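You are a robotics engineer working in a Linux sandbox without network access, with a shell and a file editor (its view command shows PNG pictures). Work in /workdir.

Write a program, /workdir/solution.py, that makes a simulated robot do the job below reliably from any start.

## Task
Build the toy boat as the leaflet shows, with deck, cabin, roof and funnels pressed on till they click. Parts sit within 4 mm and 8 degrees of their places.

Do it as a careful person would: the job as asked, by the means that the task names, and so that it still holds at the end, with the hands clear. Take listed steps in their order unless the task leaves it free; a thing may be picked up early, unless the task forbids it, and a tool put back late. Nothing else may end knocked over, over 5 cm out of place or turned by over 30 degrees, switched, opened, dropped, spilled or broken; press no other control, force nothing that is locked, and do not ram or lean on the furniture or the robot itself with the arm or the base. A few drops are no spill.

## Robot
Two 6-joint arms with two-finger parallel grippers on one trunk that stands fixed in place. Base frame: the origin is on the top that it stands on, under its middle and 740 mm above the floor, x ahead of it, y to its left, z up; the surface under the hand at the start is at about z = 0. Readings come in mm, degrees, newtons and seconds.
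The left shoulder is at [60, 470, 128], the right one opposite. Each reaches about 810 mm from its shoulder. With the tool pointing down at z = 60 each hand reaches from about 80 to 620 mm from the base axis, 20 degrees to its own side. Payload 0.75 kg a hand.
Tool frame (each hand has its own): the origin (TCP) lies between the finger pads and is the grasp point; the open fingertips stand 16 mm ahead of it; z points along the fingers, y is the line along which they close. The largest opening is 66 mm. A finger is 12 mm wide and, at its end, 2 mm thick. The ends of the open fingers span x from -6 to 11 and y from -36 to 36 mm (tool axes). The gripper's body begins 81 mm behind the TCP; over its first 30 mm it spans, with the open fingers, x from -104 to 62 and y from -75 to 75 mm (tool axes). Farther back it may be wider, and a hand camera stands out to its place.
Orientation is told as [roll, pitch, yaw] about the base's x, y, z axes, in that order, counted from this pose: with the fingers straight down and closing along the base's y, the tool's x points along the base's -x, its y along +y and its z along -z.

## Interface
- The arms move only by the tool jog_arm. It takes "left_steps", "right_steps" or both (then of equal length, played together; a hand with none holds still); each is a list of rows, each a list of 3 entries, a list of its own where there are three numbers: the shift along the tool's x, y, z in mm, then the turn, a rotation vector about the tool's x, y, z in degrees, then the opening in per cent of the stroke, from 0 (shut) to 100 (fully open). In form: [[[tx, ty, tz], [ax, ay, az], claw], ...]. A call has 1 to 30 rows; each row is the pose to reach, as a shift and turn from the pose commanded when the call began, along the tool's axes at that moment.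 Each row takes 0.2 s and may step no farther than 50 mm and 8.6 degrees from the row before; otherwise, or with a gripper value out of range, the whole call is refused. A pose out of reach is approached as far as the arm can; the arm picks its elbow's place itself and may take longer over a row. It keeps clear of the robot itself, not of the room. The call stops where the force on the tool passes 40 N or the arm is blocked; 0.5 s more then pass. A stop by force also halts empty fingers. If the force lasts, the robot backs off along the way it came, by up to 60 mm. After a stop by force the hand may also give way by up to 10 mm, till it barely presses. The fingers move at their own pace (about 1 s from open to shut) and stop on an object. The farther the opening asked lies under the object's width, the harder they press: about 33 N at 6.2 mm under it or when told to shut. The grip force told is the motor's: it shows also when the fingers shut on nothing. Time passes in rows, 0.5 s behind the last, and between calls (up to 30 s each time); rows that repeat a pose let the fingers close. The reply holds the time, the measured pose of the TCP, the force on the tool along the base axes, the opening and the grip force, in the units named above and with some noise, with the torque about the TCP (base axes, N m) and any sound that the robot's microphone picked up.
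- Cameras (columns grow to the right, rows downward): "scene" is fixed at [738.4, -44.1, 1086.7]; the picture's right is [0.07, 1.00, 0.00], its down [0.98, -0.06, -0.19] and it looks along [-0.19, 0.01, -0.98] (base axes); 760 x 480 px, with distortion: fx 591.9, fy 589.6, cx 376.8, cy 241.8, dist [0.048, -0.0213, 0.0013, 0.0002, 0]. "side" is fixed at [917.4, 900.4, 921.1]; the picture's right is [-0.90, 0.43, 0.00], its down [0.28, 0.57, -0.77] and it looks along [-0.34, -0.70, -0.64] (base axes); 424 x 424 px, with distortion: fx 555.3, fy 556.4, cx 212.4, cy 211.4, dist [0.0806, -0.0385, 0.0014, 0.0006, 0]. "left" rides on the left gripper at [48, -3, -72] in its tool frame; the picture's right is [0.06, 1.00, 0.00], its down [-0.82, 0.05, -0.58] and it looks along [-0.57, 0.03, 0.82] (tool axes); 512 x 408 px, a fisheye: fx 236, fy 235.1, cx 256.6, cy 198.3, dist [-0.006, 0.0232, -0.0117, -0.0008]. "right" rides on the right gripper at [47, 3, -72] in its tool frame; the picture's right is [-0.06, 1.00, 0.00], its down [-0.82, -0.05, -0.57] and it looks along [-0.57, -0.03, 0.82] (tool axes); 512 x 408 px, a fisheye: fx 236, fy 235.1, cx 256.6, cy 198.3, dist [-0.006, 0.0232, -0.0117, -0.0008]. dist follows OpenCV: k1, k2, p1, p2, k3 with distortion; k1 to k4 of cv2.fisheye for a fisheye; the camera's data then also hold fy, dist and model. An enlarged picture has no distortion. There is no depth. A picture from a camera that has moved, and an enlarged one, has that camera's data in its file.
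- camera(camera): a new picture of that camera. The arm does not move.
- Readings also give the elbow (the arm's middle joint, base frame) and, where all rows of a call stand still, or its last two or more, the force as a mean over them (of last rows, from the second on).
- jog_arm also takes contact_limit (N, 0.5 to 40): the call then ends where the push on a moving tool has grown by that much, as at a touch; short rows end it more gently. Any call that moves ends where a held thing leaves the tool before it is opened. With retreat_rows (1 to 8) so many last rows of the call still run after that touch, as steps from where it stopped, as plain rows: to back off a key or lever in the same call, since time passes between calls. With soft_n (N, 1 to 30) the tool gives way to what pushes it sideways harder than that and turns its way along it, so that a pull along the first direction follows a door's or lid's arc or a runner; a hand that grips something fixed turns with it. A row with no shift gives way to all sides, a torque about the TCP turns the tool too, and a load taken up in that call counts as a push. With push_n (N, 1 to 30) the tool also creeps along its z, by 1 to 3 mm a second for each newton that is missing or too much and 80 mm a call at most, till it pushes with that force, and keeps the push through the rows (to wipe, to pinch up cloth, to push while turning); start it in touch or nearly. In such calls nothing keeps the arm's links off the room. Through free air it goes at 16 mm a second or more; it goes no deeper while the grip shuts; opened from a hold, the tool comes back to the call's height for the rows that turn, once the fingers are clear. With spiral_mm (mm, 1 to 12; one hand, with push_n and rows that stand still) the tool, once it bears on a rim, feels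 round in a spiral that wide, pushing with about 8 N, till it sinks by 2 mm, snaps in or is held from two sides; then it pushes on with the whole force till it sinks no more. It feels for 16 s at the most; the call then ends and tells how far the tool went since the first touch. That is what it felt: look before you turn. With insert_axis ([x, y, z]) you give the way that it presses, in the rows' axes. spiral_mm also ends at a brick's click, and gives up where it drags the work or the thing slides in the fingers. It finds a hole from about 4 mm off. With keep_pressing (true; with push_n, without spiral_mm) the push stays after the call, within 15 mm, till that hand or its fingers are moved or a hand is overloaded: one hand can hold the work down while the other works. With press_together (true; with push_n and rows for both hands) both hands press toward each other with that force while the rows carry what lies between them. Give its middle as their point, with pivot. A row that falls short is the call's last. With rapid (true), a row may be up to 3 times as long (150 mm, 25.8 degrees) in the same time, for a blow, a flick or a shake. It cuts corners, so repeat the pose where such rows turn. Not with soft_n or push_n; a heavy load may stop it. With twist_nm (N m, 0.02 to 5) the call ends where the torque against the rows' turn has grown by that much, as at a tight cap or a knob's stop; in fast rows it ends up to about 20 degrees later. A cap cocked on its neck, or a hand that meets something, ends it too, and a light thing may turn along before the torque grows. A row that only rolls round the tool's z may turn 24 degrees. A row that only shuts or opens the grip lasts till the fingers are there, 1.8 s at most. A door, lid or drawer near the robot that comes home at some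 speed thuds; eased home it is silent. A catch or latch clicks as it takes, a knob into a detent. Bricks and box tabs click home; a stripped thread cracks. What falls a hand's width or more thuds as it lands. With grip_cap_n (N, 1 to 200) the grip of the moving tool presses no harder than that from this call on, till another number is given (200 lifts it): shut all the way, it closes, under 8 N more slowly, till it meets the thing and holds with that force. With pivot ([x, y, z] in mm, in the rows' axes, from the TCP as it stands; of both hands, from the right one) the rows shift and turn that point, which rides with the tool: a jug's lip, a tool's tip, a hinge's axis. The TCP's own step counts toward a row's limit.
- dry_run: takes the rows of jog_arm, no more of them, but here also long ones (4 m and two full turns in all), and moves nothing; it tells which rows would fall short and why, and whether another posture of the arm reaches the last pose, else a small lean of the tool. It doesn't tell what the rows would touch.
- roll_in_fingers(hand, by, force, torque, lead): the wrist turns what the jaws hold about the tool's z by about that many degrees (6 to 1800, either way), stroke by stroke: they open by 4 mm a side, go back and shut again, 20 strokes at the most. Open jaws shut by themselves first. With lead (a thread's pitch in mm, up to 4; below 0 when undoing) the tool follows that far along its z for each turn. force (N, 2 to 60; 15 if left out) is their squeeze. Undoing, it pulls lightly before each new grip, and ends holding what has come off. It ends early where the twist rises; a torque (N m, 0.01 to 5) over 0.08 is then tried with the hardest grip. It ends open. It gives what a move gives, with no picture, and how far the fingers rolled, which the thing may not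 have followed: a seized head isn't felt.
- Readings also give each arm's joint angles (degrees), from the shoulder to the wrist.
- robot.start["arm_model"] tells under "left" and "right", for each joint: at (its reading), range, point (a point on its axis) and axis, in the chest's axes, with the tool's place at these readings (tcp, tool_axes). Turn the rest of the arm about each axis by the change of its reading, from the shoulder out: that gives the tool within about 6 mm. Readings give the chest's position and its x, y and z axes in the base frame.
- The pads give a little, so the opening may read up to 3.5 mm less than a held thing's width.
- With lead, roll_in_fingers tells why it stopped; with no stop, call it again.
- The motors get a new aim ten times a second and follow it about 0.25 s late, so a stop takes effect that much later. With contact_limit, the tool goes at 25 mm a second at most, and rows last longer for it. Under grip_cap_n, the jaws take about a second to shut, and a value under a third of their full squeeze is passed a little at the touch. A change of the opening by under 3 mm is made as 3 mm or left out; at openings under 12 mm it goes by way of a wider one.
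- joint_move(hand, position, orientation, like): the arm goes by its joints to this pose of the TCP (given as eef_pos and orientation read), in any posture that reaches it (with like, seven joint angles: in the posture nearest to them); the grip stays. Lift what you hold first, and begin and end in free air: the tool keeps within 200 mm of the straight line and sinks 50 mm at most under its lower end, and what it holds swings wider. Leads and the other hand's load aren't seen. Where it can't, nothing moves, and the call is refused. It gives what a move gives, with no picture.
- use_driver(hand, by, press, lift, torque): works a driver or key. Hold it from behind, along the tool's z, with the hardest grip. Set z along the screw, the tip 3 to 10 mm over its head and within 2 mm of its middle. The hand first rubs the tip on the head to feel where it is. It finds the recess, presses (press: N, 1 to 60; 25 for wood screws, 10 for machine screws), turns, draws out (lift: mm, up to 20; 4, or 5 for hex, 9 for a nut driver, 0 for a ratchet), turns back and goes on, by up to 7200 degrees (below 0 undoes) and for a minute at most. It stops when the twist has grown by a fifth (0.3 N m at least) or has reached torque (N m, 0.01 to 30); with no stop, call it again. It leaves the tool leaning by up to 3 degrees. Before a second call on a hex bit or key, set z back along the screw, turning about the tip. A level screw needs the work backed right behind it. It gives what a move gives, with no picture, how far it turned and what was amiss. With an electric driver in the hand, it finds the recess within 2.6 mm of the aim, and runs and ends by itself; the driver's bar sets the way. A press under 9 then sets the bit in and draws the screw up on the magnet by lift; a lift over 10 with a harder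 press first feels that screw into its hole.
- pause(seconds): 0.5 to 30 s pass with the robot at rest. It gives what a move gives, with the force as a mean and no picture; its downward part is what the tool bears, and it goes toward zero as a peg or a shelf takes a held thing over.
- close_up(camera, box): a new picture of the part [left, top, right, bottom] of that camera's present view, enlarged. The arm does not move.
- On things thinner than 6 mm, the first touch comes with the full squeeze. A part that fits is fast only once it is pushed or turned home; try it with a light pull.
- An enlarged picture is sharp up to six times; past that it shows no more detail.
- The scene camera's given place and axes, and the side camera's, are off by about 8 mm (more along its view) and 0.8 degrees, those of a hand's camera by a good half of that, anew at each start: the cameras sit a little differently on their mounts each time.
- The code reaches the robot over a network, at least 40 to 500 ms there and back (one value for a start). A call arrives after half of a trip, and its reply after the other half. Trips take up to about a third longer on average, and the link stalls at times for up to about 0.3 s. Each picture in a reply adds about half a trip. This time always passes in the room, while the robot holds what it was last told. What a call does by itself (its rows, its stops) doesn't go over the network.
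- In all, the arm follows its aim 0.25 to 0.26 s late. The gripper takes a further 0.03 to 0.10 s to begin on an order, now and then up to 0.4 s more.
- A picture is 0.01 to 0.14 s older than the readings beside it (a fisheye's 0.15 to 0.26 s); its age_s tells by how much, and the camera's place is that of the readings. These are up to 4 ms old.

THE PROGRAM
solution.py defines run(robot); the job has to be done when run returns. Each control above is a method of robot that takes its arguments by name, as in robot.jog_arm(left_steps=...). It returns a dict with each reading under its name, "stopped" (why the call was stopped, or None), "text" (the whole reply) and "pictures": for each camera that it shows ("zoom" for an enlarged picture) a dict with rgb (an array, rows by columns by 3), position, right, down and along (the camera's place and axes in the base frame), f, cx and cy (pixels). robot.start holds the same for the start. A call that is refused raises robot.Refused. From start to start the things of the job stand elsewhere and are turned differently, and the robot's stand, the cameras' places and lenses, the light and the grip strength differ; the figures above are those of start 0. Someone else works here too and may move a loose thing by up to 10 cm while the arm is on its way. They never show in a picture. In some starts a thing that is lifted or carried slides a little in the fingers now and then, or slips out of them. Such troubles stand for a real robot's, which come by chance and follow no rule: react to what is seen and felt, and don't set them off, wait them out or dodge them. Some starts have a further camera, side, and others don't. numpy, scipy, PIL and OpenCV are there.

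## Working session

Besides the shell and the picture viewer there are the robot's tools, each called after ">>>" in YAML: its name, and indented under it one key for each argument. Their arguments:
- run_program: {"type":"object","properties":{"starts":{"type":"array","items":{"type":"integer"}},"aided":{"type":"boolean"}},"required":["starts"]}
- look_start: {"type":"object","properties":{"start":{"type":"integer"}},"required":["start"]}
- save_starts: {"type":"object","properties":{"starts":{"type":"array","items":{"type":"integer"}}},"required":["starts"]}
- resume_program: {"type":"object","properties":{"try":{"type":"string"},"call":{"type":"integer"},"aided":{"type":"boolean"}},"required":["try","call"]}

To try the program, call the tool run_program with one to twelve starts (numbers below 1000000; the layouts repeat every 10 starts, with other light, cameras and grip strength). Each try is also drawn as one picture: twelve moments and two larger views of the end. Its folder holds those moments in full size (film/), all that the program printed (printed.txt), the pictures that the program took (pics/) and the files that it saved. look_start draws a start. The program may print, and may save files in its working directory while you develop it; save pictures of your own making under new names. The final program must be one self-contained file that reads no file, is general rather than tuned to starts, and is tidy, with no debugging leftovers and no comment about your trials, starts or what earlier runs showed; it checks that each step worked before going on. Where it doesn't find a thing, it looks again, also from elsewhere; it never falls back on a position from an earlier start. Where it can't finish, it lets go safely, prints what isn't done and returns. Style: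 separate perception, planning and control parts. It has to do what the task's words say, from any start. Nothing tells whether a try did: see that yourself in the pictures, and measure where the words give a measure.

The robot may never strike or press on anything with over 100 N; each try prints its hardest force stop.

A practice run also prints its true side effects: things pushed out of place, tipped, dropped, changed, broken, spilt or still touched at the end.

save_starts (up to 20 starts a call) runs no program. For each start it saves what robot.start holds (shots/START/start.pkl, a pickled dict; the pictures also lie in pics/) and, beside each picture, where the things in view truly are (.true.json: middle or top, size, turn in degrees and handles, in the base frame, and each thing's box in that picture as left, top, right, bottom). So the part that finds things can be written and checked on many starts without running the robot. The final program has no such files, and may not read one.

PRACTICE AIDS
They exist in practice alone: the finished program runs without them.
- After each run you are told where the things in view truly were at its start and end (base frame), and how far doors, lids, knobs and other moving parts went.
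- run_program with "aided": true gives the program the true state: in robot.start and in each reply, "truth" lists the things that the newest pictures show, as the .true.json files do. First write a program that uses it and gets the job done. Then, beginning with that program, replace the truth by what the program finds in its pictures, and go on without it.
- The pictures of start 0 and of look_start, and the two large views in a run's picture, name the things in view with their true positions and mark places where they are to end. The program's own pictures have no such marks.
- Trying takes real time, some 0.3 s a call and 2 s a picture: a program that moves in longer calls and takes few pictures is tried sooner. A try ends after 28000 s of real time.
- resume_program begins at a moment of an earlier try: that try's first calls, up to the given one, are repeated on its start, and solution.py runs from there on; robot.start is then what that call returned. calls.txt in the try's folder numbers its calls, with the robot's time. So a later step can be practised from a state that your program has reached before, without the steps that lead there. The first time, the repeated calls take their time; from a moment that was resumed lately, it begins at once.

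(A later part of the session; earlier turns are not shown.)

```bash
cd /workdir && cat src/52_kit.py src/55_eyes.py
```

```text
# ======================================================================================
# The kit, as the leaflet shows it
# ======================================================================================

DECK_Z, ROOF_Z, FUNNEL_Z = 36.6, 79.5, 89.8
WORK_AREA = np.array([322, 700, -500, 350])
ANY_WAY = np.arange(24) * 15 * DEG
CROSSWISE, LENGTHWISE = ANY_WAY[::12], ANY_WAY[6::12]


class Thing(Body):
    """A body with a shape.  `period` is the turn after which it looks the same, 0 if it is round."""

    def __init__(self, name, shape, period):
        super().__init__(name)
        self.shape, self.period, self.known, self.riders, self.searches = shape, period, False, [], 0
        self.foot = shape.skin[..., 2].min()

    def cloud(self):
        """Points on it and on what is fitted to it."""
        return np.vstack([self.shape.cloud()] + [carry(part.seat, part.shape.cloud()) for part in self.riders])

    def rests(self):
        """Its poses on a floor at the origin, a few degrees apart."""
        return [upright((0, 0, -self.foot), heading) for heading in ANY_WAY[ANY_WAY < max(self.period - 1e-6, 1e-6)]]

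    def covers(self, places):
        """Which places lie within its outline as seen from above."""
        ring = cv2.convexHull(carry(self.pose, self.shape.cloud())[:, :2].astype(np.float32))[:, 0]
        outward = (np.roll(ring, -1, axis=0) - ring)[:, ::-1] * (1, -1)
        return (np.asarray(places)[..., :2] @ outward.T <= (ring * outward).sum(1)).all(-1)


class Hold:
    """A point of a part to be between the fingertips, the part's width there, and the hand's headings."""

    def __init__(self, pinch, width, headings=CROSSWISE):
        self.pinch, self.width, self.headings = np.array(pinch, float), width, headings

    def fills(self, opening):
        """Whether fingers that have shut to this opening can be holding the part."""
        return max(0.5, self.width - 6) < opening < self.width + 2.5


class Part(Thing):
    """A part, its seat in the hull's frame, and how it is held and put on.

    holds: those by which it is put on; handles: further ones that serve to move it about
    depth: how far it sinks from the first touch to its seat; clicks: whether it is pressed on
    turns: the turns about its upright axis with which it may sit on its seat
    snug: whether its seat has no chamfer to guide it; stands: whether it can be left on the table
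    """

    def __init__(self, name, shape, support, seat, period, hold, depth, clicks=False):
        super().__init__(name, shape, period)
        self.support, self.seat, self.holds, self.handles = support, shift(seat[0], 0, seat[1]), [hold], []
        self.turns = np.arange(0, 2 * np.pi - 1e-6, period) if period else ANY_WAY
        self.depth, self.clicks, self.snug, self.stands = depth, clicks, False, True
        self.seated, self.clicked, self.home = False, False, None

    def target(self):
        """Where its seat is now."""
        return self.support.pose @ inverse(self.support.seat) @ self.seat

    def miss(self):
        """How far it is from its seat, as a twist."""
        return twist_between(self.target(), self.pose)

    def sits(self):
        """Whether its middle is well within the task's limits of its place."""
        middle = shift(0, 0, (self.foot + self.shape.cloud()[:, 2].max()) / 2)
        miss = twist_between(self.target() @ middle, self.pose @ middle)
        return np.linalg.norm(miss[:3]) < 3.2 and np.linalg.norm(miss[3:]) < 6.5 * DEG


def make_kit():
    """The hull, and then the other parts in the order of the leaflet's steps."""
    half, whole, top = np.pi, 2 * np.pi, DECK_Z + DECK_TOP
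    hull = Part("hull", hull_shape(), None, (0, 0), whole, Hold((0, 33, 33), 4), 0)
    hull.holds.append(Hold((0, -33, 33), 4))
    hull.handles = [Hold((-102.6, 0, 33), 4.5, LENGTHWISE)] + [Hold((-62, y, 33), 4) for y in (33, -33)]
    weights = [Part(name, ballast_shape(), hull, (x, FLOOR_Z), half, Hold((0, 0, 15), 16), 7)
               for name, x in zip(("aft weight", "fore weight"), POCKETS_X)]
    for weight in weights:
        weight.snug, weight.handles = True, [Hold((0, 0, 15), 30, LENGTHWISE)]
    axle = Part("axle", axle_shape(), hull, (NOTCH_X, 29), half, Hold((0, 0, 0), 12), 14)
    axle.seat = axle.seat @ upright((0, 0, 0), np.pi / 2)
    deck = Part("deck", deck_shape(), hull, (0, DECK_Z), whole, Hold((-10, 0, 16.5), 29.5), 4, True)
    cabin = Part("cabin", cabin_shape(), deck, (CABIN_X, top), half, Hold((0, 0, 21), 40), 13, True)
    roof = Part("roof", roof_shape(), cabin, (CABIN_X, ROOF_Z), half, Hold((0, 0, 6), 50), 4.5, True)
    roof.handles = [Hold((x, 0, 17.5), 9.8, ANY_WAY) for x in (-PEG_X, PEG_X)]
    funnels = [Part(name, funnel_shape(), roof, (CABIN_X + x, FUNNEL_Z), 0, Hold((0, 0, 20), 21, ANY_WAY), 11.5, True)
               for name, x in (("aft funnel", -PEG_X), ("fore funnel", PEG_X))]
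    buoys = [Part(name, buoy_shape(paint), deck, (POST_X, top + z), 0, Hold((0, 0, 5.5), 32.5, ANY_WAY), 27 - z)
             for name, paint, z in (("orange buoy", ORANGE, 0), ("white buoy", WHITE, 10))]
    captain = Part("captain", captain_shape(), deck, (CUP_X, top), 0, Hold((0, 0, 17), 17.7, ANY_WAY), 8.5)
    mast = Part("mast", mast_shape(), deck, (SOCKET_X, top), 0, Hold((0, 0, 55), 18.6, ANY_WAY), 15.5)
    captain.turns, mast.stands = np.zeros(1), False
    return [hull, *weights, axle, deck, cabin, roof, *funnels, *buoys, captain, mast]


class Table:
    """The trays and the parts."""

    def __init__(self):
        tray = tray_shape()
        tray.points = tray.cloud()[tray.cloud()[:, 2] > TRAY_RIM - 1]
        self.trays, self.parts = [Thing("tray", tray, np.pi) for _ in range(2)], make_kit()
        self.hull, self.deck = self.parts[0], self.named("deck")

    def named(self, name):
        return next(part for part in self.parts if part.name == name)

    def loose(self):
        """The hull and the parts that are not on it yet."""
        return [part for part in self.parts if not part.seated]

    def waiting(self):
        """The parts that are still to go on, in their order."""
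        return self.loose()[1:]

    def mark(self, part, seated):
        """Note whether a part is on the boat, which is held by the topmost part that can bear it."""
        hull, part.seated = self.hull, seated
        hull.riders = [rider for rider in self.parts if rider.seated]
        if seated and part.clicks and part.period:
            hull.holds, hull.handles = [Hold(carry(part.seat, hold.pinch), hold.width) for hold in part.holds], []

    def standing(self, apart=None):
        """The things whose places are known, but for one, with their poses."""
        return [(thing, thing.pose) for thing in self.trays + self.loose() if thing.known and thing is not apart]

    def ground(self, places):
        """The height of what a loose part would lie on at these places."""
        height = np.zeros(np.shape(places)[:-1])
        for thing, level in [(tray, TRAY_FLOOR) for tray in self.trays] + [(self.hull, FLOOR_Z)]:
            if thing.known:
                height[thing.covers(places)] = DECK_Z + DECK_TOP if thing is self.hull and self.deck.seated else level
        return height

    def rivals(self, thing):
        """The known things that leave no room for this one where they are."""
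        floors = [self.hull] + [self.deck] * self.deck.seated
        rivals = self.trays if thing in self.trays else [part for part in self.parts if part not in floors]
        return [rival for rival in rivals if rival.known and not rival.rides_on(thing)]

    def haunts(self, thing):
        """Where to search for a thing: where it last was, on the trays and between them."""
        last = [thing.pose[:2, 3]] * (thing.slot is not None)
        return last + [tray.pose[:2, 3] for tray in self.trays if tray.known] + [WORK_AREA.reshape(2, 2).mean(1)]

    def square_heading(self, place):
        """The heading of a round part that stands as it was packed: square to its tray, face outward."""
        trays = [tray for tray in self.trays if tray.known and tray.covers(place)]
        return heading_of(trays[0].pose) % np.pi if trays else np.pi / 2


# ======================================================================================
# Perception: taking pictures, and looking for things in them
# ======================================================================================

FIT_FLOOR = spread(0.12, 0.12)
AROUND = np.vstack([np.eye(3), -np.eye(3)])
FAIR, PLAIN_TO_SEE = 1.05, 1.55


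def merit_of(sighting):
    """How sure it is that a sighting shows the thing, from its edges and its colour."""
    return sighting.match + sighting.colour if sighting.match > 0.64 and sighting.share > 0.35 else 0.0


def recognised(sighting):
    """Whether a sighting in a close view does show the thing."""
    return sighting.tint > 0.3 and sighting.match > 0.72 - 0.15 * sighting.colour


class Camera(Body):
    """A fixed camera, or one that rides on an arm's hand."""

    def __init__(self, name, picture, world, arm=None):
        super().__init__(name)
        self.whole, self.arm = View(picture), arm
        if arm is None:
            world.put(self, None, self.whole.told, spread((8, 8, 14), 0.8))
        else:
            world.put(self, arm.hand, inverse(arm.linkage.reading) @ self.whole.told, spread(4, 0.45))
        self.whole.cast = self.table_colour()

    def table_colour(self):
        """Log red and blue over green of the bare table top between the trays."""
        spots = carry(inverse(self.pose), np.mgrid[340:690:6, -190:60:6, 0:1].reshape(3, -1).T)
        pixels = self.whole.project(spots[self.whole.shows(spots)])
        if len(pixels) < 100:
            return self.whole.cast
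        red, green, blue = np.log(sample(self.whole.rgb, pixels[None])[0] + 4).T
        lit = green > np.percentile(green, 85) - 0.25
        return np.median((red - green)[lit]), np.median((blue - green)[lit])

    def box_round(self, points):
        """A box of the whole picture that holds these points of the base frame."""
        pixels = self.whole.project(carry(inverse(self.pose), points))
        low, high = (np.clip(p, 0, self.whole.size) for p in (pixels.min(0), pixels.max(0)))
        aspect = self.whole.size / self.whole.size.max() if self.arm is None else np.ones(2)
        half = np.minimum(aspect * max(((high - low) / aspect).max() / 2, 45), self.whole.size / 2)
        middle = np.clip((low + high) / 2, half, self.whole.size - half)
        return np.round(np.r_[middle - half, middle + half]).astype(int).tolist()


class Eyes:
    """Takes pictures and feeds what they show to the filter."""

    def __init__(self, robot, world, arms, table):
        self.robot, self.world, self.table = robot, world, table
        pictures = robot.start["pictures"]
        self.fixed = [Camera(name, pictures[name], world) for name in ("scene", "side") if name in pictures]
        for arm in arms:
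            arm.camera = Camera(arm.side, pictures[arm.side], world, arm)

    def shoot(self, camera, points=None):
        """A picture, enlarged to these points of the base frame if they fill little of it."""
        box = None if points is None else camera.box_round(points)
        if box is None or box[2] - box[0] > (0.62 if camera.arm else 0.9) * camera.whole.size[0]:
            picture = self.robot.camera(camera=camera.name)["pictures"][camera.name]
        else:
            picture = self.robot.close_up(camera=camera.name, box=box)["pictures"]["zoom"]
        return View(picture, camera.whole.cast)

    def tiles(self, camera, area=WORK_AREA):
        """Pictures of an area's two halves, with the areas that they cover."""
        x0, x1, y0, y1 = area
        areas = np.array([(x0, x1, y0, 0.4 * y0 + 0.6 * y1), (x0, x1, 0.6 * y0 + 0.4 * y1, y1)])
        return [(self.shoot(camera, [(x, y, z) for x in a[:2] for y in a[2:] for z in (0, 50)]), a) for a in areas]

    def surround(self, body, camera, points, margin=4.0):
        """Base-frame points round these points of a body, as far out as its pose is in doubt."""
        doubt = self.world.relative(body, camera)[2]
        margin += 2.5 * np.sqrt(np.diag(doubt)[:3].max())
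        return carry(body.pose, (np.asarray(points)[:, None] + margin * AROUND).reshape(-1, 3))

    def screens(self, camera, view, apart):
        """All that can hide something in this view, but for the parts set `apart`."""
        screens, frame = Shape(), inverse(camera.pose)
        for part in self.table.parts:
            if part.known and part not in apart and view.shows(carry(frame @ part.pose, part.shape.cloud()[::9]), -30).any():
                screens.add(part.shape, frame @ part.pose)
        if camera.arm:
            screens.add(finger_shape(camera.arm.width, 1.2), frame @ camera.arm.hand.pose)
        return screens

    def group(self, thing):
        """The parts that are looked for together with a thing, and their shape."""
        group, shape = [thing] + thing.riders, Shape()
        for part in group:
            shape.add(part.shape, inverse(thing.pose) @ part.pose)
        return group, shape

    def sight(self, camera, view, body, slack=1.0):
        """Fit a body near where it is expected; the slack widens the search."""
        group, shape = self.group(body)
        expected, _, doubt = self.world.relative(body, camera)
        doubt = 3 * doubt + spread(0.5 * slack, 0.6 * slack)
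        sighting = locate(view, shape, expected, doubt, self.screens(camera, view, group))
        sighting.pull = (np.linalg.inv(doubt) + sighting.information) @ twist_between(expected, sighting.frame)
        return sighting

    def believe(self, camera, body, sighting):
        """Take in a fit; if it is far from what was expected, it is the body that has moved."""
        damping = np.linalg.inv(np.eye(6) + sighting.information @ FIT_FLOOR)
        information, pull = damping @ sighting.information, damping @ sighting.pull
        _, slope, doubt = self.world.relative(body, camera)
        change = np.linalg.solve(np.linalg.inv(doubt) + information, pull)
        if oddness(change, doubt) > 25:
            self.world.loosen(body, 4 * np.outer(change, change))
            doubt = self.world.relative(body, camera)[2]
        self.world.absorb(slope, doubt, information, pull)

    def measure(self, camera, view, body):
        """Find a body in a view and take that in.  Returns whether it was there, None if it is hidden."""
        sighting = self.sight(camera, view, body)
        if sighting.share < 0.025:
            return None
        if sighting.match < 0.66 and sighting.share > 0.15:
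            wider = self.sight(camera, view, body, 8.0)
            sighting = wider if wider.match > sighting.match + 0.08 else sighting
        if sighting.match > 0.55:
            self.believe(camera, body, sighting)
        return bool(sighting.match > 0.55)

    def look_at(self, camera, part):
        """Measure a part in a new picture.  Returns whether it was there."""
        return self.measure(camera, self.shoot(camera, self.surround(part, camera, part.cloud()[::7])), part)

    def look_at_seat(self, camera, part, margin):
        """Measure a part and the boat round its seat in one picture.  Returns whether each was there."""
        cloud, hull = part.cloud()[::7], self.table.hull
        seat = carry(inverse(part.support.seat) @ part.seat, cloud)
        view = self.shoot(camera, np.vstack([self.surround(part, camera, cloud), self.surround(part.support, camera, seat, margin)]))
        order = (hull, part.support, part) if part.rides_on(hull) else (part, hull, part.support)
        seen = {body: self.measure(camera, view, body) for body in dict.fromkeys(order)}
        return bool(seen.pop(part)), True in seen.values() or False not in seen.values()

    def close_view(self, camera, frame, thing):
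        """An enlarged picture of a thing that may be at this pose."""
        return self.shoot(camera, carry(frame, thing.cloud()[::7, None] + 14 * AROUND).reshape(-1, 3))

    def confirm(self, camera, tiles, thing):
        """Whether a thing still is about where it was; where the tiles leave a doubt, a close view decides."""
        view = min(tiles, key=lambda tile: abs(tile[1][2:].mean() - thing.pose[1, 3]))[0]
        sighting = self.sight(camera, view, thing, 3.0)
        if sighting.share < 0.35 or merit_of(sighting) > FAIR:
            return True
        return recognised(self.sight(camera, self.close_view(camera, thing.pose, thing), thing, 3.0))

    def on_seat(self, camera, part):
        """Look for a part on its seat.  Returns whether it is there, or None if the seat is hidden."""
        self.world.put(part, part.support, inverse(part.support.seat) @ part.seat, spread(1.2, 1.6))
        view = self.close_view(camera, part.pose, part)
        self.measure(camera, view, self.table.hull)
        sighting = self.sight(camera, view, part, 3.0)
        if sighting.share < 0.2:
            return None
        if recognised(sighting):
            self.believe(camera, part, sighting)
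        return recognised(sighting)

    def room_for(self, camera, view, thing):
        """A function that tells the floor's height at places, or NaN where the view shows another thing."""
        frame, taken = inverse(camera.pose), np.zeros(view.size[::-1], np.uint8)
        for rival in self.table.rivals(thing):
            points = carry(frame @ rival.pose, rival.shape.cloud())
            if view.shows(points).any():
                cv2.fillConvexPoly(taken, cv2.convexHull(view.project(points[view.shows(points)]).astype(np.int32)), 1)

        def ground(places):
            height = self.table.ground(places) * (thing not in self.table.trays)
            pixels = view.project(carry(frame, np.c_[places[:, :2], height + 5]))
            columns, rows = np.clip(pixels, 0, view.size - 1).astype(int).T
            return np.where(taken[rows, columns], np.nan, height)
        return ground

    def candidates(self, camera, tiles, thing, neutral):
        """Fits of a thing at the likeliest places in these pictures, each with its rest and doubt."""
        eye, (group, shape) = camera.pose, self.group(thing)
        options = [(*option, view) for view, area in tiles for option in
                   scan(view, eye, shape, thing.rests(), area, self.room_for(camera, view, thing), neutral)]
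        for _, frame, doubt, view in sorted(options, key=lambda option: -option[0])[:8]:
            yield locate(view, shape, inverse(eye) @ frame, doubt, self.screens(camera, view, group)), frame, doubt

    def seek(self, camera, tiles, thing):
        """Look for a thing all over these pictures, by its colour and then by its edges alone."""
        thing.known, (group, shape) = False, self.group(thing)
        for neutral in (1.5, 0.0):
            doubtful = []
            for sighting, frame, doubt in self.candidates(camera, tiles, thing, neutral):
                if merit_of(sighting) > PLAIN_TO_SEE:
                    return self.adopt(camera, thing, sighting, frame)
                if sighting.match > 0.5 and sighting.share > 0.5:
                    doubtful.append((sighting, frame, doubt))
            for rough, frame, doubt in sorted(doubtful, key=lambda fit: -fit[0].match - neutral * fit[0].colour)[:3]:
                view = self.close_view(camera, camera.pose @ rough.frame, thing)
                sighting = locate(view, shape, rough.frame, doubt, self.screens(camera, view, group))
                if recognised(sighting):
                    return self.adopt(camera, thing, sighting, frame)

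    def adopt(self, camera, thing, sighting, rest):
        """Start a thing's estimate from a sighting of it that lies as in `rest`."""
        seen = camera.pose @ sighting.frame
        if not thing.period and lean_of(rest) < 10 * DEG:
            heading = heading_of(thing.pose) if thing.slot else self.table.square_heading(seen[:3, 3])
            spin = upright((0, 0, 0), heading - heading_of(seen))
            seen, rest, sighting.frame = seen @ spin, rest @ spin, sighting.frame @ spin
            sighting.information = twist_map(spin).T @ sighting.information @ twist_map(spin)
        frame = upright((0, 0, 0), heading_of(seen @ inverse(rest))) @ rest
        frame[:2, 3] = seen[:2, 3]
        self.world.put(thing, None, frame, resting_spread(frame, 40, 20))
        sighting.pull = sighting.information @ twist_between(inverse(camera.pose) @ frame, sighting.frame)
        self.believe(camera, thing, sighting)
        thing.known = True

    def find_fingers(self, arm):
        """Learn where the hand's camera sits from where it sees the fingers."""
        camera, shape = arm.camera, finger_shape(arm.width)
        view = self.shoot(camera, self.surround(arm.hand, camera, [(3, y * arm.width / 2, z) for y in (1, -1) for z in (16, -15)]))
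        expected, _, doubt = self.world.relative(arm.hand, camera)
        doubt = doubt + twist_map(camera.local) @ spread(0.5, 0.1) @ twist_map(camera.local).T
        sighting = locate(view, shape, expected, doubt)
        if sighting.match > 0.45:
            sighting.pull = (np.linalg.inv(doubt) + sighting.information) @ twist_between(expected, sighting.frame)
            self.believe(camera, arm.hand, sighting)
        return sighting.match > 0.45
```

```bash
cd /workdir && cat dev/harness.py dev/core.py dev/mk.py dev/res.py dev/chk.py dev/st.py dev/t_mover.py; cat /tmp/t3.py
```

```text
# ---------------- development only ----------------
import pickle,io,sys,time,os,json,builtins
sys.path.insert(0,'/workdir/dev')
from draw import overlay
np.set_printoptions(suppress=True,precision=1,linewidth=200)
NAMES={'hull':'boat hull','aft weight':'ballast weight','fore weight':'ballast weight','axle':'paddle wheel axle','deck':'boat deck','cabin':'boat cabin','roof':'cabin roof','aft funnel':'boat funnel','fore funnel':'boat funnel','orange buoy':'orange lifebuoy','white buoy':'white lifebuoy','captain':'toy captain','mast':'boat mast'}
def log(*a):
    with open('log.txt','a') as f: builtins.print(*a,file=f)
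def print(*a):
    log('##',SPY.n,*a);builtins.print(SPY.n,*[str(x)[:110] for x in a])
def truth_pose(t):
    c=np.array(t['centre'],float);c[2]=t['foot_top_z'][0] if 'axle' not in t['name'] else c[2]
    return upright(c,t['yaw']*DEG)
class Spy:
    def __init__(s,robot,n=0): s.r=robot;s.start=robot.start;s.Refused=robot.Refused;s.n=n;s.truth=[];s.t=0;s.known=[];s.last=None
    def __getattr__(s,name):
        def call(**k):
            r=getattr(s.r,name)(**k);s.n+=1;s.t=r.get('time_s',s.t);s.last=r
            if 'truth' in r and r.get('pictures'):
                T=r['truth'];s.truth=T['things'] if isinstance(T,dict) else T
                with open('truth.jsonl','a') as f: f.write(json.dumps([s.n,s.t,k.get('camera'),[{q:t.get(q) for q in('name','centre','yaw','tilt','foot_top_z')} for t in s.truth if 'centre' in t]])+'\n')
            extra={k:v for k,v in r.items() if k in('sound','sounds','heard')}
            if r['stopped']: log(r['text'][:400])
            if r['stopped'] or extra: log('   !',s.n,name,r['stopped'],extra)
            return r
        return call
SPY=None
class P(pickle.Pickler):
    def persistent_id(s,o):
        if o is SPY: return 'robot'
        if isinstance(o,type) and globals().get(o.__name__) is o and o.__module__==__name__: return o.__name__
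class U(pickle.Unpickler):
    def persistent_load(s,n): return SPY if n=='robot' else globals()[n]
def checkpoint(J):
    P(open('cp_%d.pkl'%SPY.n,'wb')).dump((SPY.n,J));log('== checkpoint call',SPY.n,'t',SPY.t,'real %.0f cpu %.0f'%(time.time()-T0,time.process_time()))
def restore(path):
    SPY.n,J=U(open(path,'rb')).load();J.mishaps=(Trouble,SPY.Refused);exec(open('/workdir/dev/upgrade.py').read(),globals());return upgrade(J)
T0=time.time()
def wrap(cls,name):
    def deco(f):
        old=getattr(cls,name);setattr(cls,name,lambda self,*a,**k:f(old,self,*a,**k))
    return deco
def dump_view(v):
    if not hasattr(v,'tag'):
        v.tag='view_%04d_%d'%(SPY.n,len([f for f in os.listdir('.') if f.startswith('view_%04d'%SPY.n)]))
        cv2.imwrite(v.tag+'.jpg',v.rgb[...,::-1].astype(np.uint8),[cv2.IMWRITE_JPEG_QUALITY,97,cv2.IMWRITE_JPEG_SAMPLING_FACTOR,cv2.IMWRITE_JPEG_SAMPLING_FACTOR_444])
        with open('views.jsonl','a') as f: f.write(json.dumps(dict(tag=v.tag,focal=v.focal.tolist(),centre=v.centre.tolist(),model=v.model,dist=None if v.dist is None else v.dist.tolist(),cast=[float(c) for c in v.cast]))+'\n')
@wrap(Eyes,'sight')
def _(old,self,camera,view,body,slack=1.0):
    e=self.world.relative(body,camera)[0];s=old(self,camera,view,body,slack);d=twist_between(e,s.frame)
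    if camera.arm or merit_of(s)<1.25:
        fr=inverse(camera.pose);dump_view(view)
        with open('sights.jsonl','a') as f: f.write(json.dumps(dict(n=SPY.n,view=view.tag,cam=camera.name,body=body.name,slack=slack,held=bool(camera.arm and camera.arm.held is body),riders=[p.name for p in body.riders],parts={p.name:(fr@p.pose).round(5).tolist() for p in self.table.parts if p.known or p is body},hand=camera.arm and (fr@camera.arm.hand.pose).round(5).tolist(),width=camera.arm and camera.arm.width,doubt=self.world.relative(body,camera)[2].tolist(),frame=s.frame.round(5).tolist(),match=s.match,colour=s.colour,share=s.share,campose=camera.pose.round(5).tolist()))+'\n')
        log('     see %d %s %s%s m%.2f c%.2f s%.2f'%(SPY.n,camera.name,body.name,' wide' if slack>3 else '',s.match,s.colour,s.share),d[:3],d[3:]/DEG)
        view.marks=getattr(view,'marks',[])+[s]
        cv2.imwrite('fit_%04d.jpg'%SPY.n,overlay(view,view.marks,1.25,'%d %s'%(SPY.n,body.name)))
    return s
@wrap(Eyes,'adopt')
def _(old,self,camera,thing,s,rest):
    old(self,camera,thing,s,rest);log('   found',SPY.n,camera.name,thing.name,'m%.2f c%.2f'%(s.match,s.colour),thing.pose[:3,3],'h%.0f lean%.0f'%(heading_of(thing.pose)/DEG,lean_of(thing.pose)/DEG))
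def note(self,what,part,arm):
    m=part.miss();log('  ',SPY.n,what,part.name,m[:3],m[3:]/DEG,'F',arm.force,'w',arm.width)
Hands.note=note
@wrap(Hands,'take')
def _(old,self,arm,part,st):
    a=part.pose@st.grasp;log('-- take',SPY.n,part.name,part.pose[:3,3],arm.side,'t%d h%d cost%.0f open%d'%(np.arctan2(a[:3,2]@np.cross(a[:3,1],UP),-a[2,2])/DEG,np.arctan2(-a[0,1],a[1,1])/DEG,st.cost,st.opening));old(self,arm,part,st);log('   held',arm.width)
@wrap(Arm,'trim')
def _(old,self,tip,target,tol,*b):
    n,t=SPY.n,SPY.t;a=twist_between(self.hand.pose@tip,target);r=old(self,tip,target,tol,*b);m=twist_between(self.hand.pose@tip,target)
    log('     trim',r,SPY.n-n,'calls %.0fs'%(SPY.t-t),a[:3],'->',m[:3],m[3:]/DEG,'sag',(self.sag/DEG).round(2).tolist());return r
@wrap(Arm,'send')
def _(old,self,commands,opening=None):
    before=self.linkage.joints;old(self,commands,opening);s=self.side
    with open('arm.jsonl','a') as f: f.write(json.dumps(dict(n=SPY.n,t=SPY.t,side=s,by=sys._getframe(2).f_code.co_name,rows=len(commands),before=before.tolist(),joints=self.linkage.joints.tolist(),lead=self.lead().tolist(),sag=self.sag.tolist(),force=self.force.tolist(),torque=list(SPY.last[s+'_torque']),held=self.held and self.held.name,adrift=self.adrift,grip=SPY.last[s+'_grip_force'],width=self.width))+'\n')
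@wrap(Job,'advance')
def _(old,self):
    m,self.mishaps=self.mishaps,None;checkpoint(self);self.mishaps=m;old(self)
def begin(robot):
    global SPY;SPY=Spy(robot);return SPY
_run=run
def run(robot):
    _run(begin(robot));SPY.camera(camera='scene');print('t',SPY.t,'real %.0f cpu %.0f'%(time.time()-T0,time.process_time()))
import re,json,os,glob,pickle,sys
W='/workdir/'
def params():
    t=open(W+'src/30_models.tpl').read()
    P={k:float(v) for k,v in re.findall(r'<(\w+)=(-?[\d.]+)>',t)}
    if os.path.exists(W+'src/params.json'): P.update({k:v for k,v in json.load(open(W+'src/params.json')).items() if k in P})
    return P
def models_src(P=None,nd=None):
    P=P or params()
    fmt=(lambda k,v:repr(float(v))) if nd is None else (lambda k,v:'%g'%round(v,3 if '_s' in k and abs(v)<1.01 and k[-2:] in('sx','sy') else nd))
    return re.sub(r'<(\w+)(=-?[\d.]+)?>',lambda m:fmt(m.group(1),P[m.group(1)]),open(W+'src/30_models.tpl').read())
def source(upto='99',nd=None):
    out=''
    for f in sorted(glob.glob(W+'src/[0-9]*')):
        if os.path.basename(f)[:2]>upto: continue
        out+=models_src(nd=nd) if f.endswith('.tpl') else open(f).read()
    return out
def load(g,upto='99'):
    s=source(upto);fn='/tmp/solution_dev.py';open(fn,'w').write(s);exec(compile(s,fn,'exec'),g)
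import sys;sys.path.insert(0,'/workdir/dev')
import core
s=core.source()
for f in sys.argv[1:]: s+='\n\n'+open('/workdir/dev/'+f+'.py').read()
open('/workdir/solution.py','w').write(s)
compile(s,'solution.py','exec')
"""python dev/res.py RUN CALL [x_file]: build a solution.py that goes on from a checkpoint"""
import sys;sys.path.insert(0,'/workdir/dev')
import core
s=core.source()+'\n\n'+open('/workdir/dev/harness.py').read()+'''
def tweak(J): pass
'''+''.join(open('/workdir/dev/'+f+'.py').read() for f in sys.argv[3:])+'''
def run(robot):
    begin(robot);J=restore('/workdir/runs/%s/cp_%s.pkl');Job.start_up=lambda s:None;tweak(J);J.build()
    print('left',[p.name for p in J.table.waiting()]);SPY.camera(camera='scene');print('t',SPY.t)
'''%tuple(sys.argv[1:3])
open('/workdir/solution.py','w').write(s);compile(s,'solution.py','exec')
"""end state of aided runs: each part's distance from its place (mm) and tilt, in the hull's frame"""
import sys,glob,json,numpy as np
SEAT={'ballast weight':[(-68,16),(30,16)],'paddle wheel axle':[(-35,29)],'boat deck':[(0,54)],'boat cabin':[(-20,64.5)],'cabin roof':[(-20,90.5)],'boat funnel':[(-39,108),(-1,108)],'orange lifebuoy':[(-80,50)],'white lifebuoy':[(-80,60)],'toy captain':[(42,66)],'boat mast':[(76,92)]}
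def check(T):
    h=next(t for t in T if t['name']=='boat hull');a=np.radians(h['yaw']);R=np.array([[np.cos(a),-np.sin(a)],[np.sin(a),np.cos(a)]]);out=[]
    for t in T:
        if t['name'] in SEAT:
            p=np.r_[(np.array(t['centre'][:2])-h['centre'][:2])@R,t['centre'][2]];e=min(np.linalg.norm(p-(x,0,z)) for x,z in SEAT[t['name']])
            y=(t['yaw']-h['yaw']+180)%360-180
            out.append('%s %.1f%s%s'%(t['name'].split()[-1][:4],e,'/t%d'%t['tilt'] if t['tilt'] else '','/y%d'%y if 'capt' in t['name'] else ''))
    return ' '.join(out)
if __name__=='__main__':
  for run in sorted(glob.glob('runs/'+sys.argv[1]+'*')):
    print(run[5:],check(json.loads(open(run+'/truth.jsonl').readlines()[-1])[3]))
import sys,re,glob,collections
for run in sorted(glob.glob('runs/'+sys.argv[1]+'*')):
    L=open(run+'/log.txt').read().splitlines();C=collections.Counter(re.match(r'\s+\d+ hover (.*?) \[',l).group(1) for l in L if ' hover ' in l)
    T=[l for l in L if l.startswith('     trim')]
    print(run[5:],' '.join('%s:%d'%(''.join(w[:3] for w in k.split()),v) for k,v in C.items()),'| trims ok %d/%d'%(sum('True' in t for t in T),len(T)),'| troubles',sum('Trouble' in l for l in L))
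"""planner alone, with a simulated mover: python dev/t_mover.py seed0 seed1 [name]"""
exec(open('/workdir/dev/cp.py').read())
import io,contextlib,builtins
LEAF=[(196,156,87),(193,72,89),(193,76,99),(198,119,89),(198,104,88),(188,75,92),(190,73,83),(186,145,81),(178,130,86),(196,136,88)]
RUNS={int(r.split('start')[1])%10:r for r in sorted(glob.glob('runs/02[67]*'))}
def ring_of(t,frame): return cv2.convexHull(carry(frame,t.cloud())[:,:2].astype(np.float32))
def gap(t,frame,o,of):
    a,b=ring_of(t,frame),ring_of(o,of)
    if cv2.intersectConvexConvex(a,b)[0]>0: return -1
    return min(min(-cv2.pointPolygonTest(a,tuple(map(float,p[0])),True) for p in b),min(-cv2.pointPolygonTest(b,tuple(map(float,p[0])),True) for p in a))
def displace(J,rng,lay,name):
    T=J.table;C=[p for p in T.loose() if p.name!='mast' and not p.riders and (not name or name in p.name)]
    if not C: return None
    p=C[rng.integers(len(C))];tray=next((t for t in T.trays if t.covers(p.pose[:3,3])),None)
    for _ in range(200):
        a=rng.uniform(0,2*np.pi);f=p.pose@upright((0,0,0),rng.uniform(-22,22)*DEG);f[:2,3]+=rng.uniform(30,100)*np.array([np.cos(a),np.sin(a)])
        pts=carry(f,p.cloud())
        if tray:
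            q=carry(inverse(tray.pose),pts)
            if (np.abs(q[:,:2])>(104,129)).any(): continue
        else:
            x,y,h=LEAF[lay];q=carry(inverse(upright((x,y,0),h*DEG)),pts)
            if ((np.abs(q[:,0])<215)&(q[:,1]>-102)).any() or pts[:,0].max()>690: continue
            if ((pts[:,0]<305)&(np.abs(pts[:,1]+254)<115)).any(): continue
            if any(gap(p,f,t,t.pose)<4 for t in T.trays): continue
        if any(gap(p,f,o,o.pose)<4 for o in T.loose() if o is not p): continue
        old=p.pose;p.local=f;return '%s %s->%s'%(p.name,old[:2,3].round(),f[:2,3].round())
def take(self,arm,part,st):
    if part.home is None: part.home=part.pose
    EV.append('%s:%s'%(arm.side[0],part.name[:7]));arm.hold=st.hold;arm.held=self.world.put(part,arm.hand,inverse(st.grasp),spread(1,1))
def set_down(self,arm,goal,st):
    part,arm.held=arm.held,None;self.world.put(part,None,goal,spread(1,1));EV[-1]+='>%d,%d'%tuple(goal[:2,3])
    for o in self.table.loose()+self.table.trays:
        if o is not part and not(o in self.table.trays and o.covers(goal[:3,3])) and gap(part,goal,o,o.pose)<1: BAD.append('%s hits %s'%(part.name,o.name))
def seat(self,arm,st):
    part,arm.held=arm.held,None;self.world.put(part,part.support,inverse(part.support.seat)@part.seat,spread(1,1));self.table.mark(part,True)
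Hands.take,Hands.set_down,Hands.seat=take,set_down,seat
Job.start_up=Job.clear_hands=lambda s:None
Job.inspect=lambda s:setattr(s,'inspected',True)
def trial(seed,name=None,verbose=False):
    global EV,BAD
    rng=np.random.default_rng(seed);lay=seed%10;J=load_cp(sorted(glob.glob(RUNS[lay]+'/cp_*'),key=lambda f:int(f.split('_')[-1][:-4]))[0]);EV=[];BAD=[];what=[]
    when=rng.integers(0,6) if rng.random()<.6 else rng.integers(5,16);count=[0]
    def stock(s):
        if count[0]==when: what.append(displace(J,rng,lay,name))
        count[0]+=1
    Job.take_stock=stock;out=io.StringIO();t=time.time()
    with contextlib.redirect_stdout(out): J.build()
    left=[p.name for p in J.table.waiting()]
    if left or BAD or verbose or len(EV)>19: print(seed,'FAIL' if left else 'ok',left[:1],BAD,'at',when,what,len(EV),'moves, troubles',out.getvalue().count('Trouble'),'%.0fs'%(time.time()-t),flush=True)
    if verbose: print(' '.join(EV));print(out.getvalue()[:300])
    return J,bool(left or BAD)
if __name__=='__main__':
    a,b=map(int,sys.argv[1:3]);t=time.time()
    print('bad',sum(trial(s,(sys.argv[3:]+[None])[0],b-a==1)[1] for s in range(a,b)),'of',b-a,'%.0fs'%(time.time()-t))
exec(open('/workdir/dev/cp.py').read())
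J=load_cp('runs/027_start42/cp_101.pkl');__name__='x';exec(open('/workdir/dev/t_mover.py').read().split("exec(open('/workdir/dev/cp.py').read())")[1]);EV=[];BAD=[]
Job.take_stock=lambda s:None
J.build();print(EV,BAD,[p.name for p in J.table.waiting()])
```

```bash
cd /workdir && cat src/10_geometry.py src/50_world.py; cat dev/cp.py dev/t_why.py dev/upgrade.py
```

```text
"""Build the toy boat of the leaflet with two arms and their hand cameras.

Lengths are in mm.  A pose is a 4 x 4 matrix; a twist is a small motion (shift, turn in
radians) along a pose's own axes.
"""
import itertools

import cv2
import numpy as np
from scipy.optimize import lsq_linear
from scipy.spatial.transform import Rotation

# ======================================================================================
# Geometry
# ======================================================================================

DEG = np.pi / 180
EX, EY, UP = np.eye(3)
FINGERS_DOWN = np.diag([-1.0, 1.0, -1.0])


def unit(v):
    v = np.asarray(v, float)
    return v / np.maximum(np.linalg.norm(v, axis=-1, keepdims=True), 1e-12)


def turn(vector):
    return cv2.Rodrigues(np.asarray(vector, float).reshape(3, 1))[0]


def turn_vector(matrix):
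    return Rotation.from_matrix(matrix).as_rotvec()


def pose(rotation=np.eye(3), place=(0, 0, 0)):
    result = np.eye(4)
    result[:3, :3], result[:3, 3] = rotation, place
    return result


def shift(x, y, z):
    return pose(place=(x, y, z))


def upright(place, heading):
    return pose(turn(UP * heading), place)


def heading_of(frame):
    return np.arctan2(frame[1, 0] - frame[0, 1], frame[0, 0] + frame[1, 1])


def lean_of(frame):
    return np.arccos(np.clip(frame[2, 2], -1, 1))


def wrapped(angle, period=2 * np.pi):
    return (angle + period / 2) % period - period / 2


def inverse(frame):
    return pose(frame[:3, :3].T, -frame[:3, :3].T @ frame[:3, 3])


def carry(frame, points):
    return np.asarray(points, float) @ frame[:3, :3].T + frame[:3, 3]


def twisted(frame, twist):
    return frame @ pose(turn(twist[3:]), twist[:3])


def twist_between(first, second):
    step = inverse(first) @ second
    return np.r_[step[:3, 3], turn_vector(step[:3, :3])]


def twist_map(frame):
    """The matrix that tells a twist of `frame` along the axes of its parent."""
    rotation = frame[:3, :3]
    result = np.zeros((6, 6))
    result[:3, :3] = result[3:, 3:] = rotation
    result[:3, 3:] = np.cross(frame[:3, 3], rotation.T).T
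    return result


def spread(shifts, turns_deg):
    """The covariance of a twist from its standard deviations."""
    return np.diag(np.r_[np.ones(3) * shifts, np.ones(3) * turns_deg * DEG] ** 2)


def oddness(twist, doubt):
    """The square of how many standard deviations a twist is long."""
    return twist @ np.linalg.solve(doubt, twist)


def resting_spread(frame, slide, spin_deg, height=0.7, lean_deg=0.4):
    """The covariance of a pose that rests on a level floor."""
    axes = twist_map(pose(frame[:3, :3].T))
    return axes @ spread((slide, slide, height), (lean_deg, lean_deg, spin_deg)) @ axes.T


# ======================================================================================
# Perception: one filter over the poses of the parts, the hands and the cameras
# ======================================================================================

STRAIGHTEST = 12 * DEG


class Body:
    """Something whose pose is estimated relative to a parent, or to the base if it has none."""

    def __init__(self, name):
        self.name, self.parent, self.local, self.slot = name, None, np.eye(4), None

    @property
    def pose(self):
        return self.local if self.parent is None else self.parent.pose @ self.local

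    def own_slope(self):
        return np.eye(6)

    def nudge(self, change):
        self.local = twisted(self.local, change)

    def rides_on(self, other):
        return self is other or (self.parent is not None and self.parent.rides_on(other))


class Linkage(Body):
    """An arm's joints.  Its estimated state is how far each joint truly is from its reading."""

    TURNING = [0, 1, 3, 4, 5, 6]

    def __init__(self, name, model, chest):
        super().__init__(name)
        self.home = np.radians(model["at"])[self.TURNING]
        self.limits = np.radians(model["range"])[self.TURNING]
        self.points = carry(chest, model["point"])[self.TURNING]
        self.axes = unit(np.array(model["axis"])[self.TURNING] @ chest[:3, :3].T)
        self.tool = chest @ pose(Rotation.from_matrix(np.array(model["tool_axes"]).T).as_matrix(), model["tcp"])
        self.shoulder, elbow, wrist = self.points[[1, 2, 4]]
        self.lengths = np.linalg.norm([elbow - self.shoulder, wrist - elbow, self.tool[:3, 3] - wrist], axis=1)
        self.joints, self.offsets, self.reading = self.home, np.zeros(6), self.tool

    def forward(self, joints):
        """The tool's pose, and its twist for a turn of each joint."""
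        frame, axes, points = np.eye(4), np.zeros((6, 3)), np.zeros((6, 3))
        for k in range(6):
            axes[k], points[k] = frame[:3, :3] @ self.axes[k], carry(frame, self.points[k])
            rotation = turn(self.axes[k] * (joints[k] - self.home[k]))
            frame = frame @ pose(rotation, self.points[k] - rotation @ self.points[k])
        frame = frame @ self.tool
        return frame, np.c_[np.cross(axes, frame[:3, 3] - points) @ frame[:3, :3], axes @ frame[:3, :3]].T

    def solve(self, target, joints):
        """The joints near those given that bring the model's tool as close to the target as they can."""
        weights = np.r_[1, 1, 1, 300, 300, 300]
        for _ in range(25):
            frame, slope = self.forward(joints)
            slope, miss = slope * weights[:, None], twist_between(frame, target) * weights
            step = np.linalg.solve(slope.T @ slope + 25 * np.eye(6), slope.T @ miss)
            if joints[2] + step[2] < STRAIGHTEST:
                step = np.linalg.solve(slope.T @ slope + np.diag([25, 25, 1e12, 25, 25, 25]), slope.T @ miss)
                step[2] = (STRAIGHTEST - joints[2]) / 2
            joints = joints + step * min(1, 0.3 / (np.abs(step).max() + 1e-12))
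            if np.abs(step).max() < 1e-5:
                break
        return joints

    def moved(self, change):
        """What the tool's pose would read after that change of the joints."""
        return self.reading @ inverse(self.forward(self.joints)[0]) @ self.forward(self.joints + change)[0]

    def take(self, reading, joints):
        self.reading, self.joints = reading, self.solve(reading, joints)
        self.nudge(0)

    def own_slope(self):
        return self.slope

    def nudge(self, change):
        self.offsets = self.offsets + change
        self.local, self.slope = self.moved(self.offsets), self.forward(self.joints + self.offsets)[1]


class World:
    """A Kalman filter whose state is a twist for each body."""

    def __init__(self):
        self.bodies, self.covariance = [], np.zeros((0, 0))

    def put(self, body, parent, local, doubt):
        """Start a body's estimate afresh."""
        if body.slot is None:
            body.slot = slice(len(self.covariance), len(self.covariance) + 6)
            self.bodies.append(body)
            self.covariance = np.pad(self.covariance, (0, 6))
        body.parent, body.local = parent, local
        self.covariance[body.slot] = self.covariance[:, body.slot] = 0
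        self.loosen(body, doubt)
        return body

    def loosen(self, body, doubt):
        self.covariance[body.slot, body.slot] += doubt

    def fade(self, body, kept, doubt):
        """Let a body's offset from its parent drift back to nothing, give or take the doubt."""
        body.local = twisted(np.eye(4), kept * twist_between(np.eye(4), body.local))
        self.covariance[body.slot] *= kept
        self.covariance[:, body.slot] *= kept
        self.loosen(body, (1 - kept ** 2) * doubt)

    def slope(self, body):
        slope = np.zeros((6, len(self.covariance)))
        if body is not None:
            if body.parent is not None:
                slope = twist_map(inverse(body.local)) @ self.slope(body.parent)
            slope[:, body.slot] += body.own_slope()
        return slope

    def relative(self, body, base=None):
        """A body's pose in the frame of another, that pose's slope over the state, and its doubt."""
        frame = body.pose if base is None else inverse(base.pose) @ body.pose
        slope = self.slope(body) - twist_map(inverse(frame)) @ self.slope(base)
        return frame, slope, slope @ self.covariance @ slope.T + spread(1e-3, 1e-4)

    def attach(self, body, parent):
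        """From now on the body moves with that parent."""
        frame, slope, _ = self.relative(body, parent)
        change = np.eye(len(self.covariance))
        change[body.slot] = slope
        self.covariance = change @ self.covariance @ change.T
        body.parent, body.local = parent, frame

    def absorb(self, slope, doubt, information, pull):
        """Take in a measurement of a relative pose; `pull` is its information times its surprise."""
        belief = np.linalg.inv(doubt)
        after = np.linalg.inv(belief + information)
        gain = self.covariance @ slope.T @ belief
        self.covariance -= gain @ (doubt - after) @ gain.T
        self.covariance = (self.covariance + self.covariance.T) / 2
        change = gain @ after @ pull
        for body in self.bodies:
            body.nudge(change[body.slot])

    def tell(self, body, base, frame, doubt):
        """Take in that a body is at a pose in the frame of `base`, give or take the doubt."""
        expected, slope, own = self.relative(body, base)
        information = np.linalg.inv(doubt)
        self.absorb(slope, own, information, information @ twist_between(expected, frame))
"""load a checkpoint into the present sources"""
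import sys,pickle,time,json,glob,os
sys.path.insert(0,'/workdir/dev')
import core
core.load(globals(),'99')
np.set_printoptions(suppress=True,precision=1,linewidth=200)
class _U(pickle.Unpickler):
    def persistent_load(s,n): return None if n=='robot' else globals()[n]
def load_cp(path):
    n,J=_U(open(path,'rb')).load();J.mishaps=(Trouble,);return upgrade(J)
def describe(arm,frame,grasp,merit=0):
    a=frame@grasp;h=np.arctan2(-a[0,1],a[1,1])/DEG
    return '%s t%d h%d m%.0f'%(arm.side[0],np.arctan2(a[:3,2]@np.cross(a[:3,1],UP),-a[2,2])/DEG,h,merit)

exec(open('/workdir/dev/upgrade.py').read())
import sys;sys.argv=sys.argv[:1]+sys.argv[1:]
__name__='x';exec(open('/workdir/dev/t_mover.py').read())
def stances(J,p,frame,others,lee):
    S=Site(p,frame,others,45,lee);out=[]
    for arm in J.arms:
        ok=[]
        for hold in p.holds+p.handles:
          for tilt in TILTS:
            for h in hold.headings:
                g=grasp_pose(hold.pinch,h,tilt,p.foot)
                if np.isfinite(S.strain(arm,g)) and np.isfinite(S.stance(hold,g).cost): ok.append('%d'%round(tilt/DEG))
        out.append(arm.side[0]+':'+','.join(dict.fromkeys(ok)))
    return ' '.join(out)
for s in map(int,sys.argv[1:]):
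    J,bad=trial(s);T=J.table
    if not bad: print(s,'fine');continue
    p=T.waiting()[0];o=T.standing(p)
    print('   take',stances(J,p,p.pose,o,0),'| leeway',stances(J,p,p.pose,o,3),'| put',stances(J,p,p.target(),o,3),'| hull',T.hull.pose[:2,3],stances(J,T.hull,T.hull.pose,T.standing(T.hull),3),'berth',stances(J,T.hull,BERTH,T.standing(T.hull),3))
    print('   without:',[(q.name,stances(J,p,p.pose,[x for x in o if x[0] is not q],0)) for q,_ in o if np.linalg.norm(q.pose[:2,3]-p.pose[:2,3])<130])
def upgrade(J):
    for p,q in zip(J.table.parts,make_kit()):
        for k in('holds','handles','stands','snug','depth'): setattr(p,k,getattr(q,k))
        for k,v in q.__dict__.items(): p.__dict__.setdefault(k,v)
    for p in J.table.parts:
        if p.seated: J.table.mark(p,True)
    for a in J.arms: a.hold=a.held and a.held.holds[0]
    for k,v in Table().__dict__.items(): J.table.__dict__.setdefault(k,v)
    return J
```

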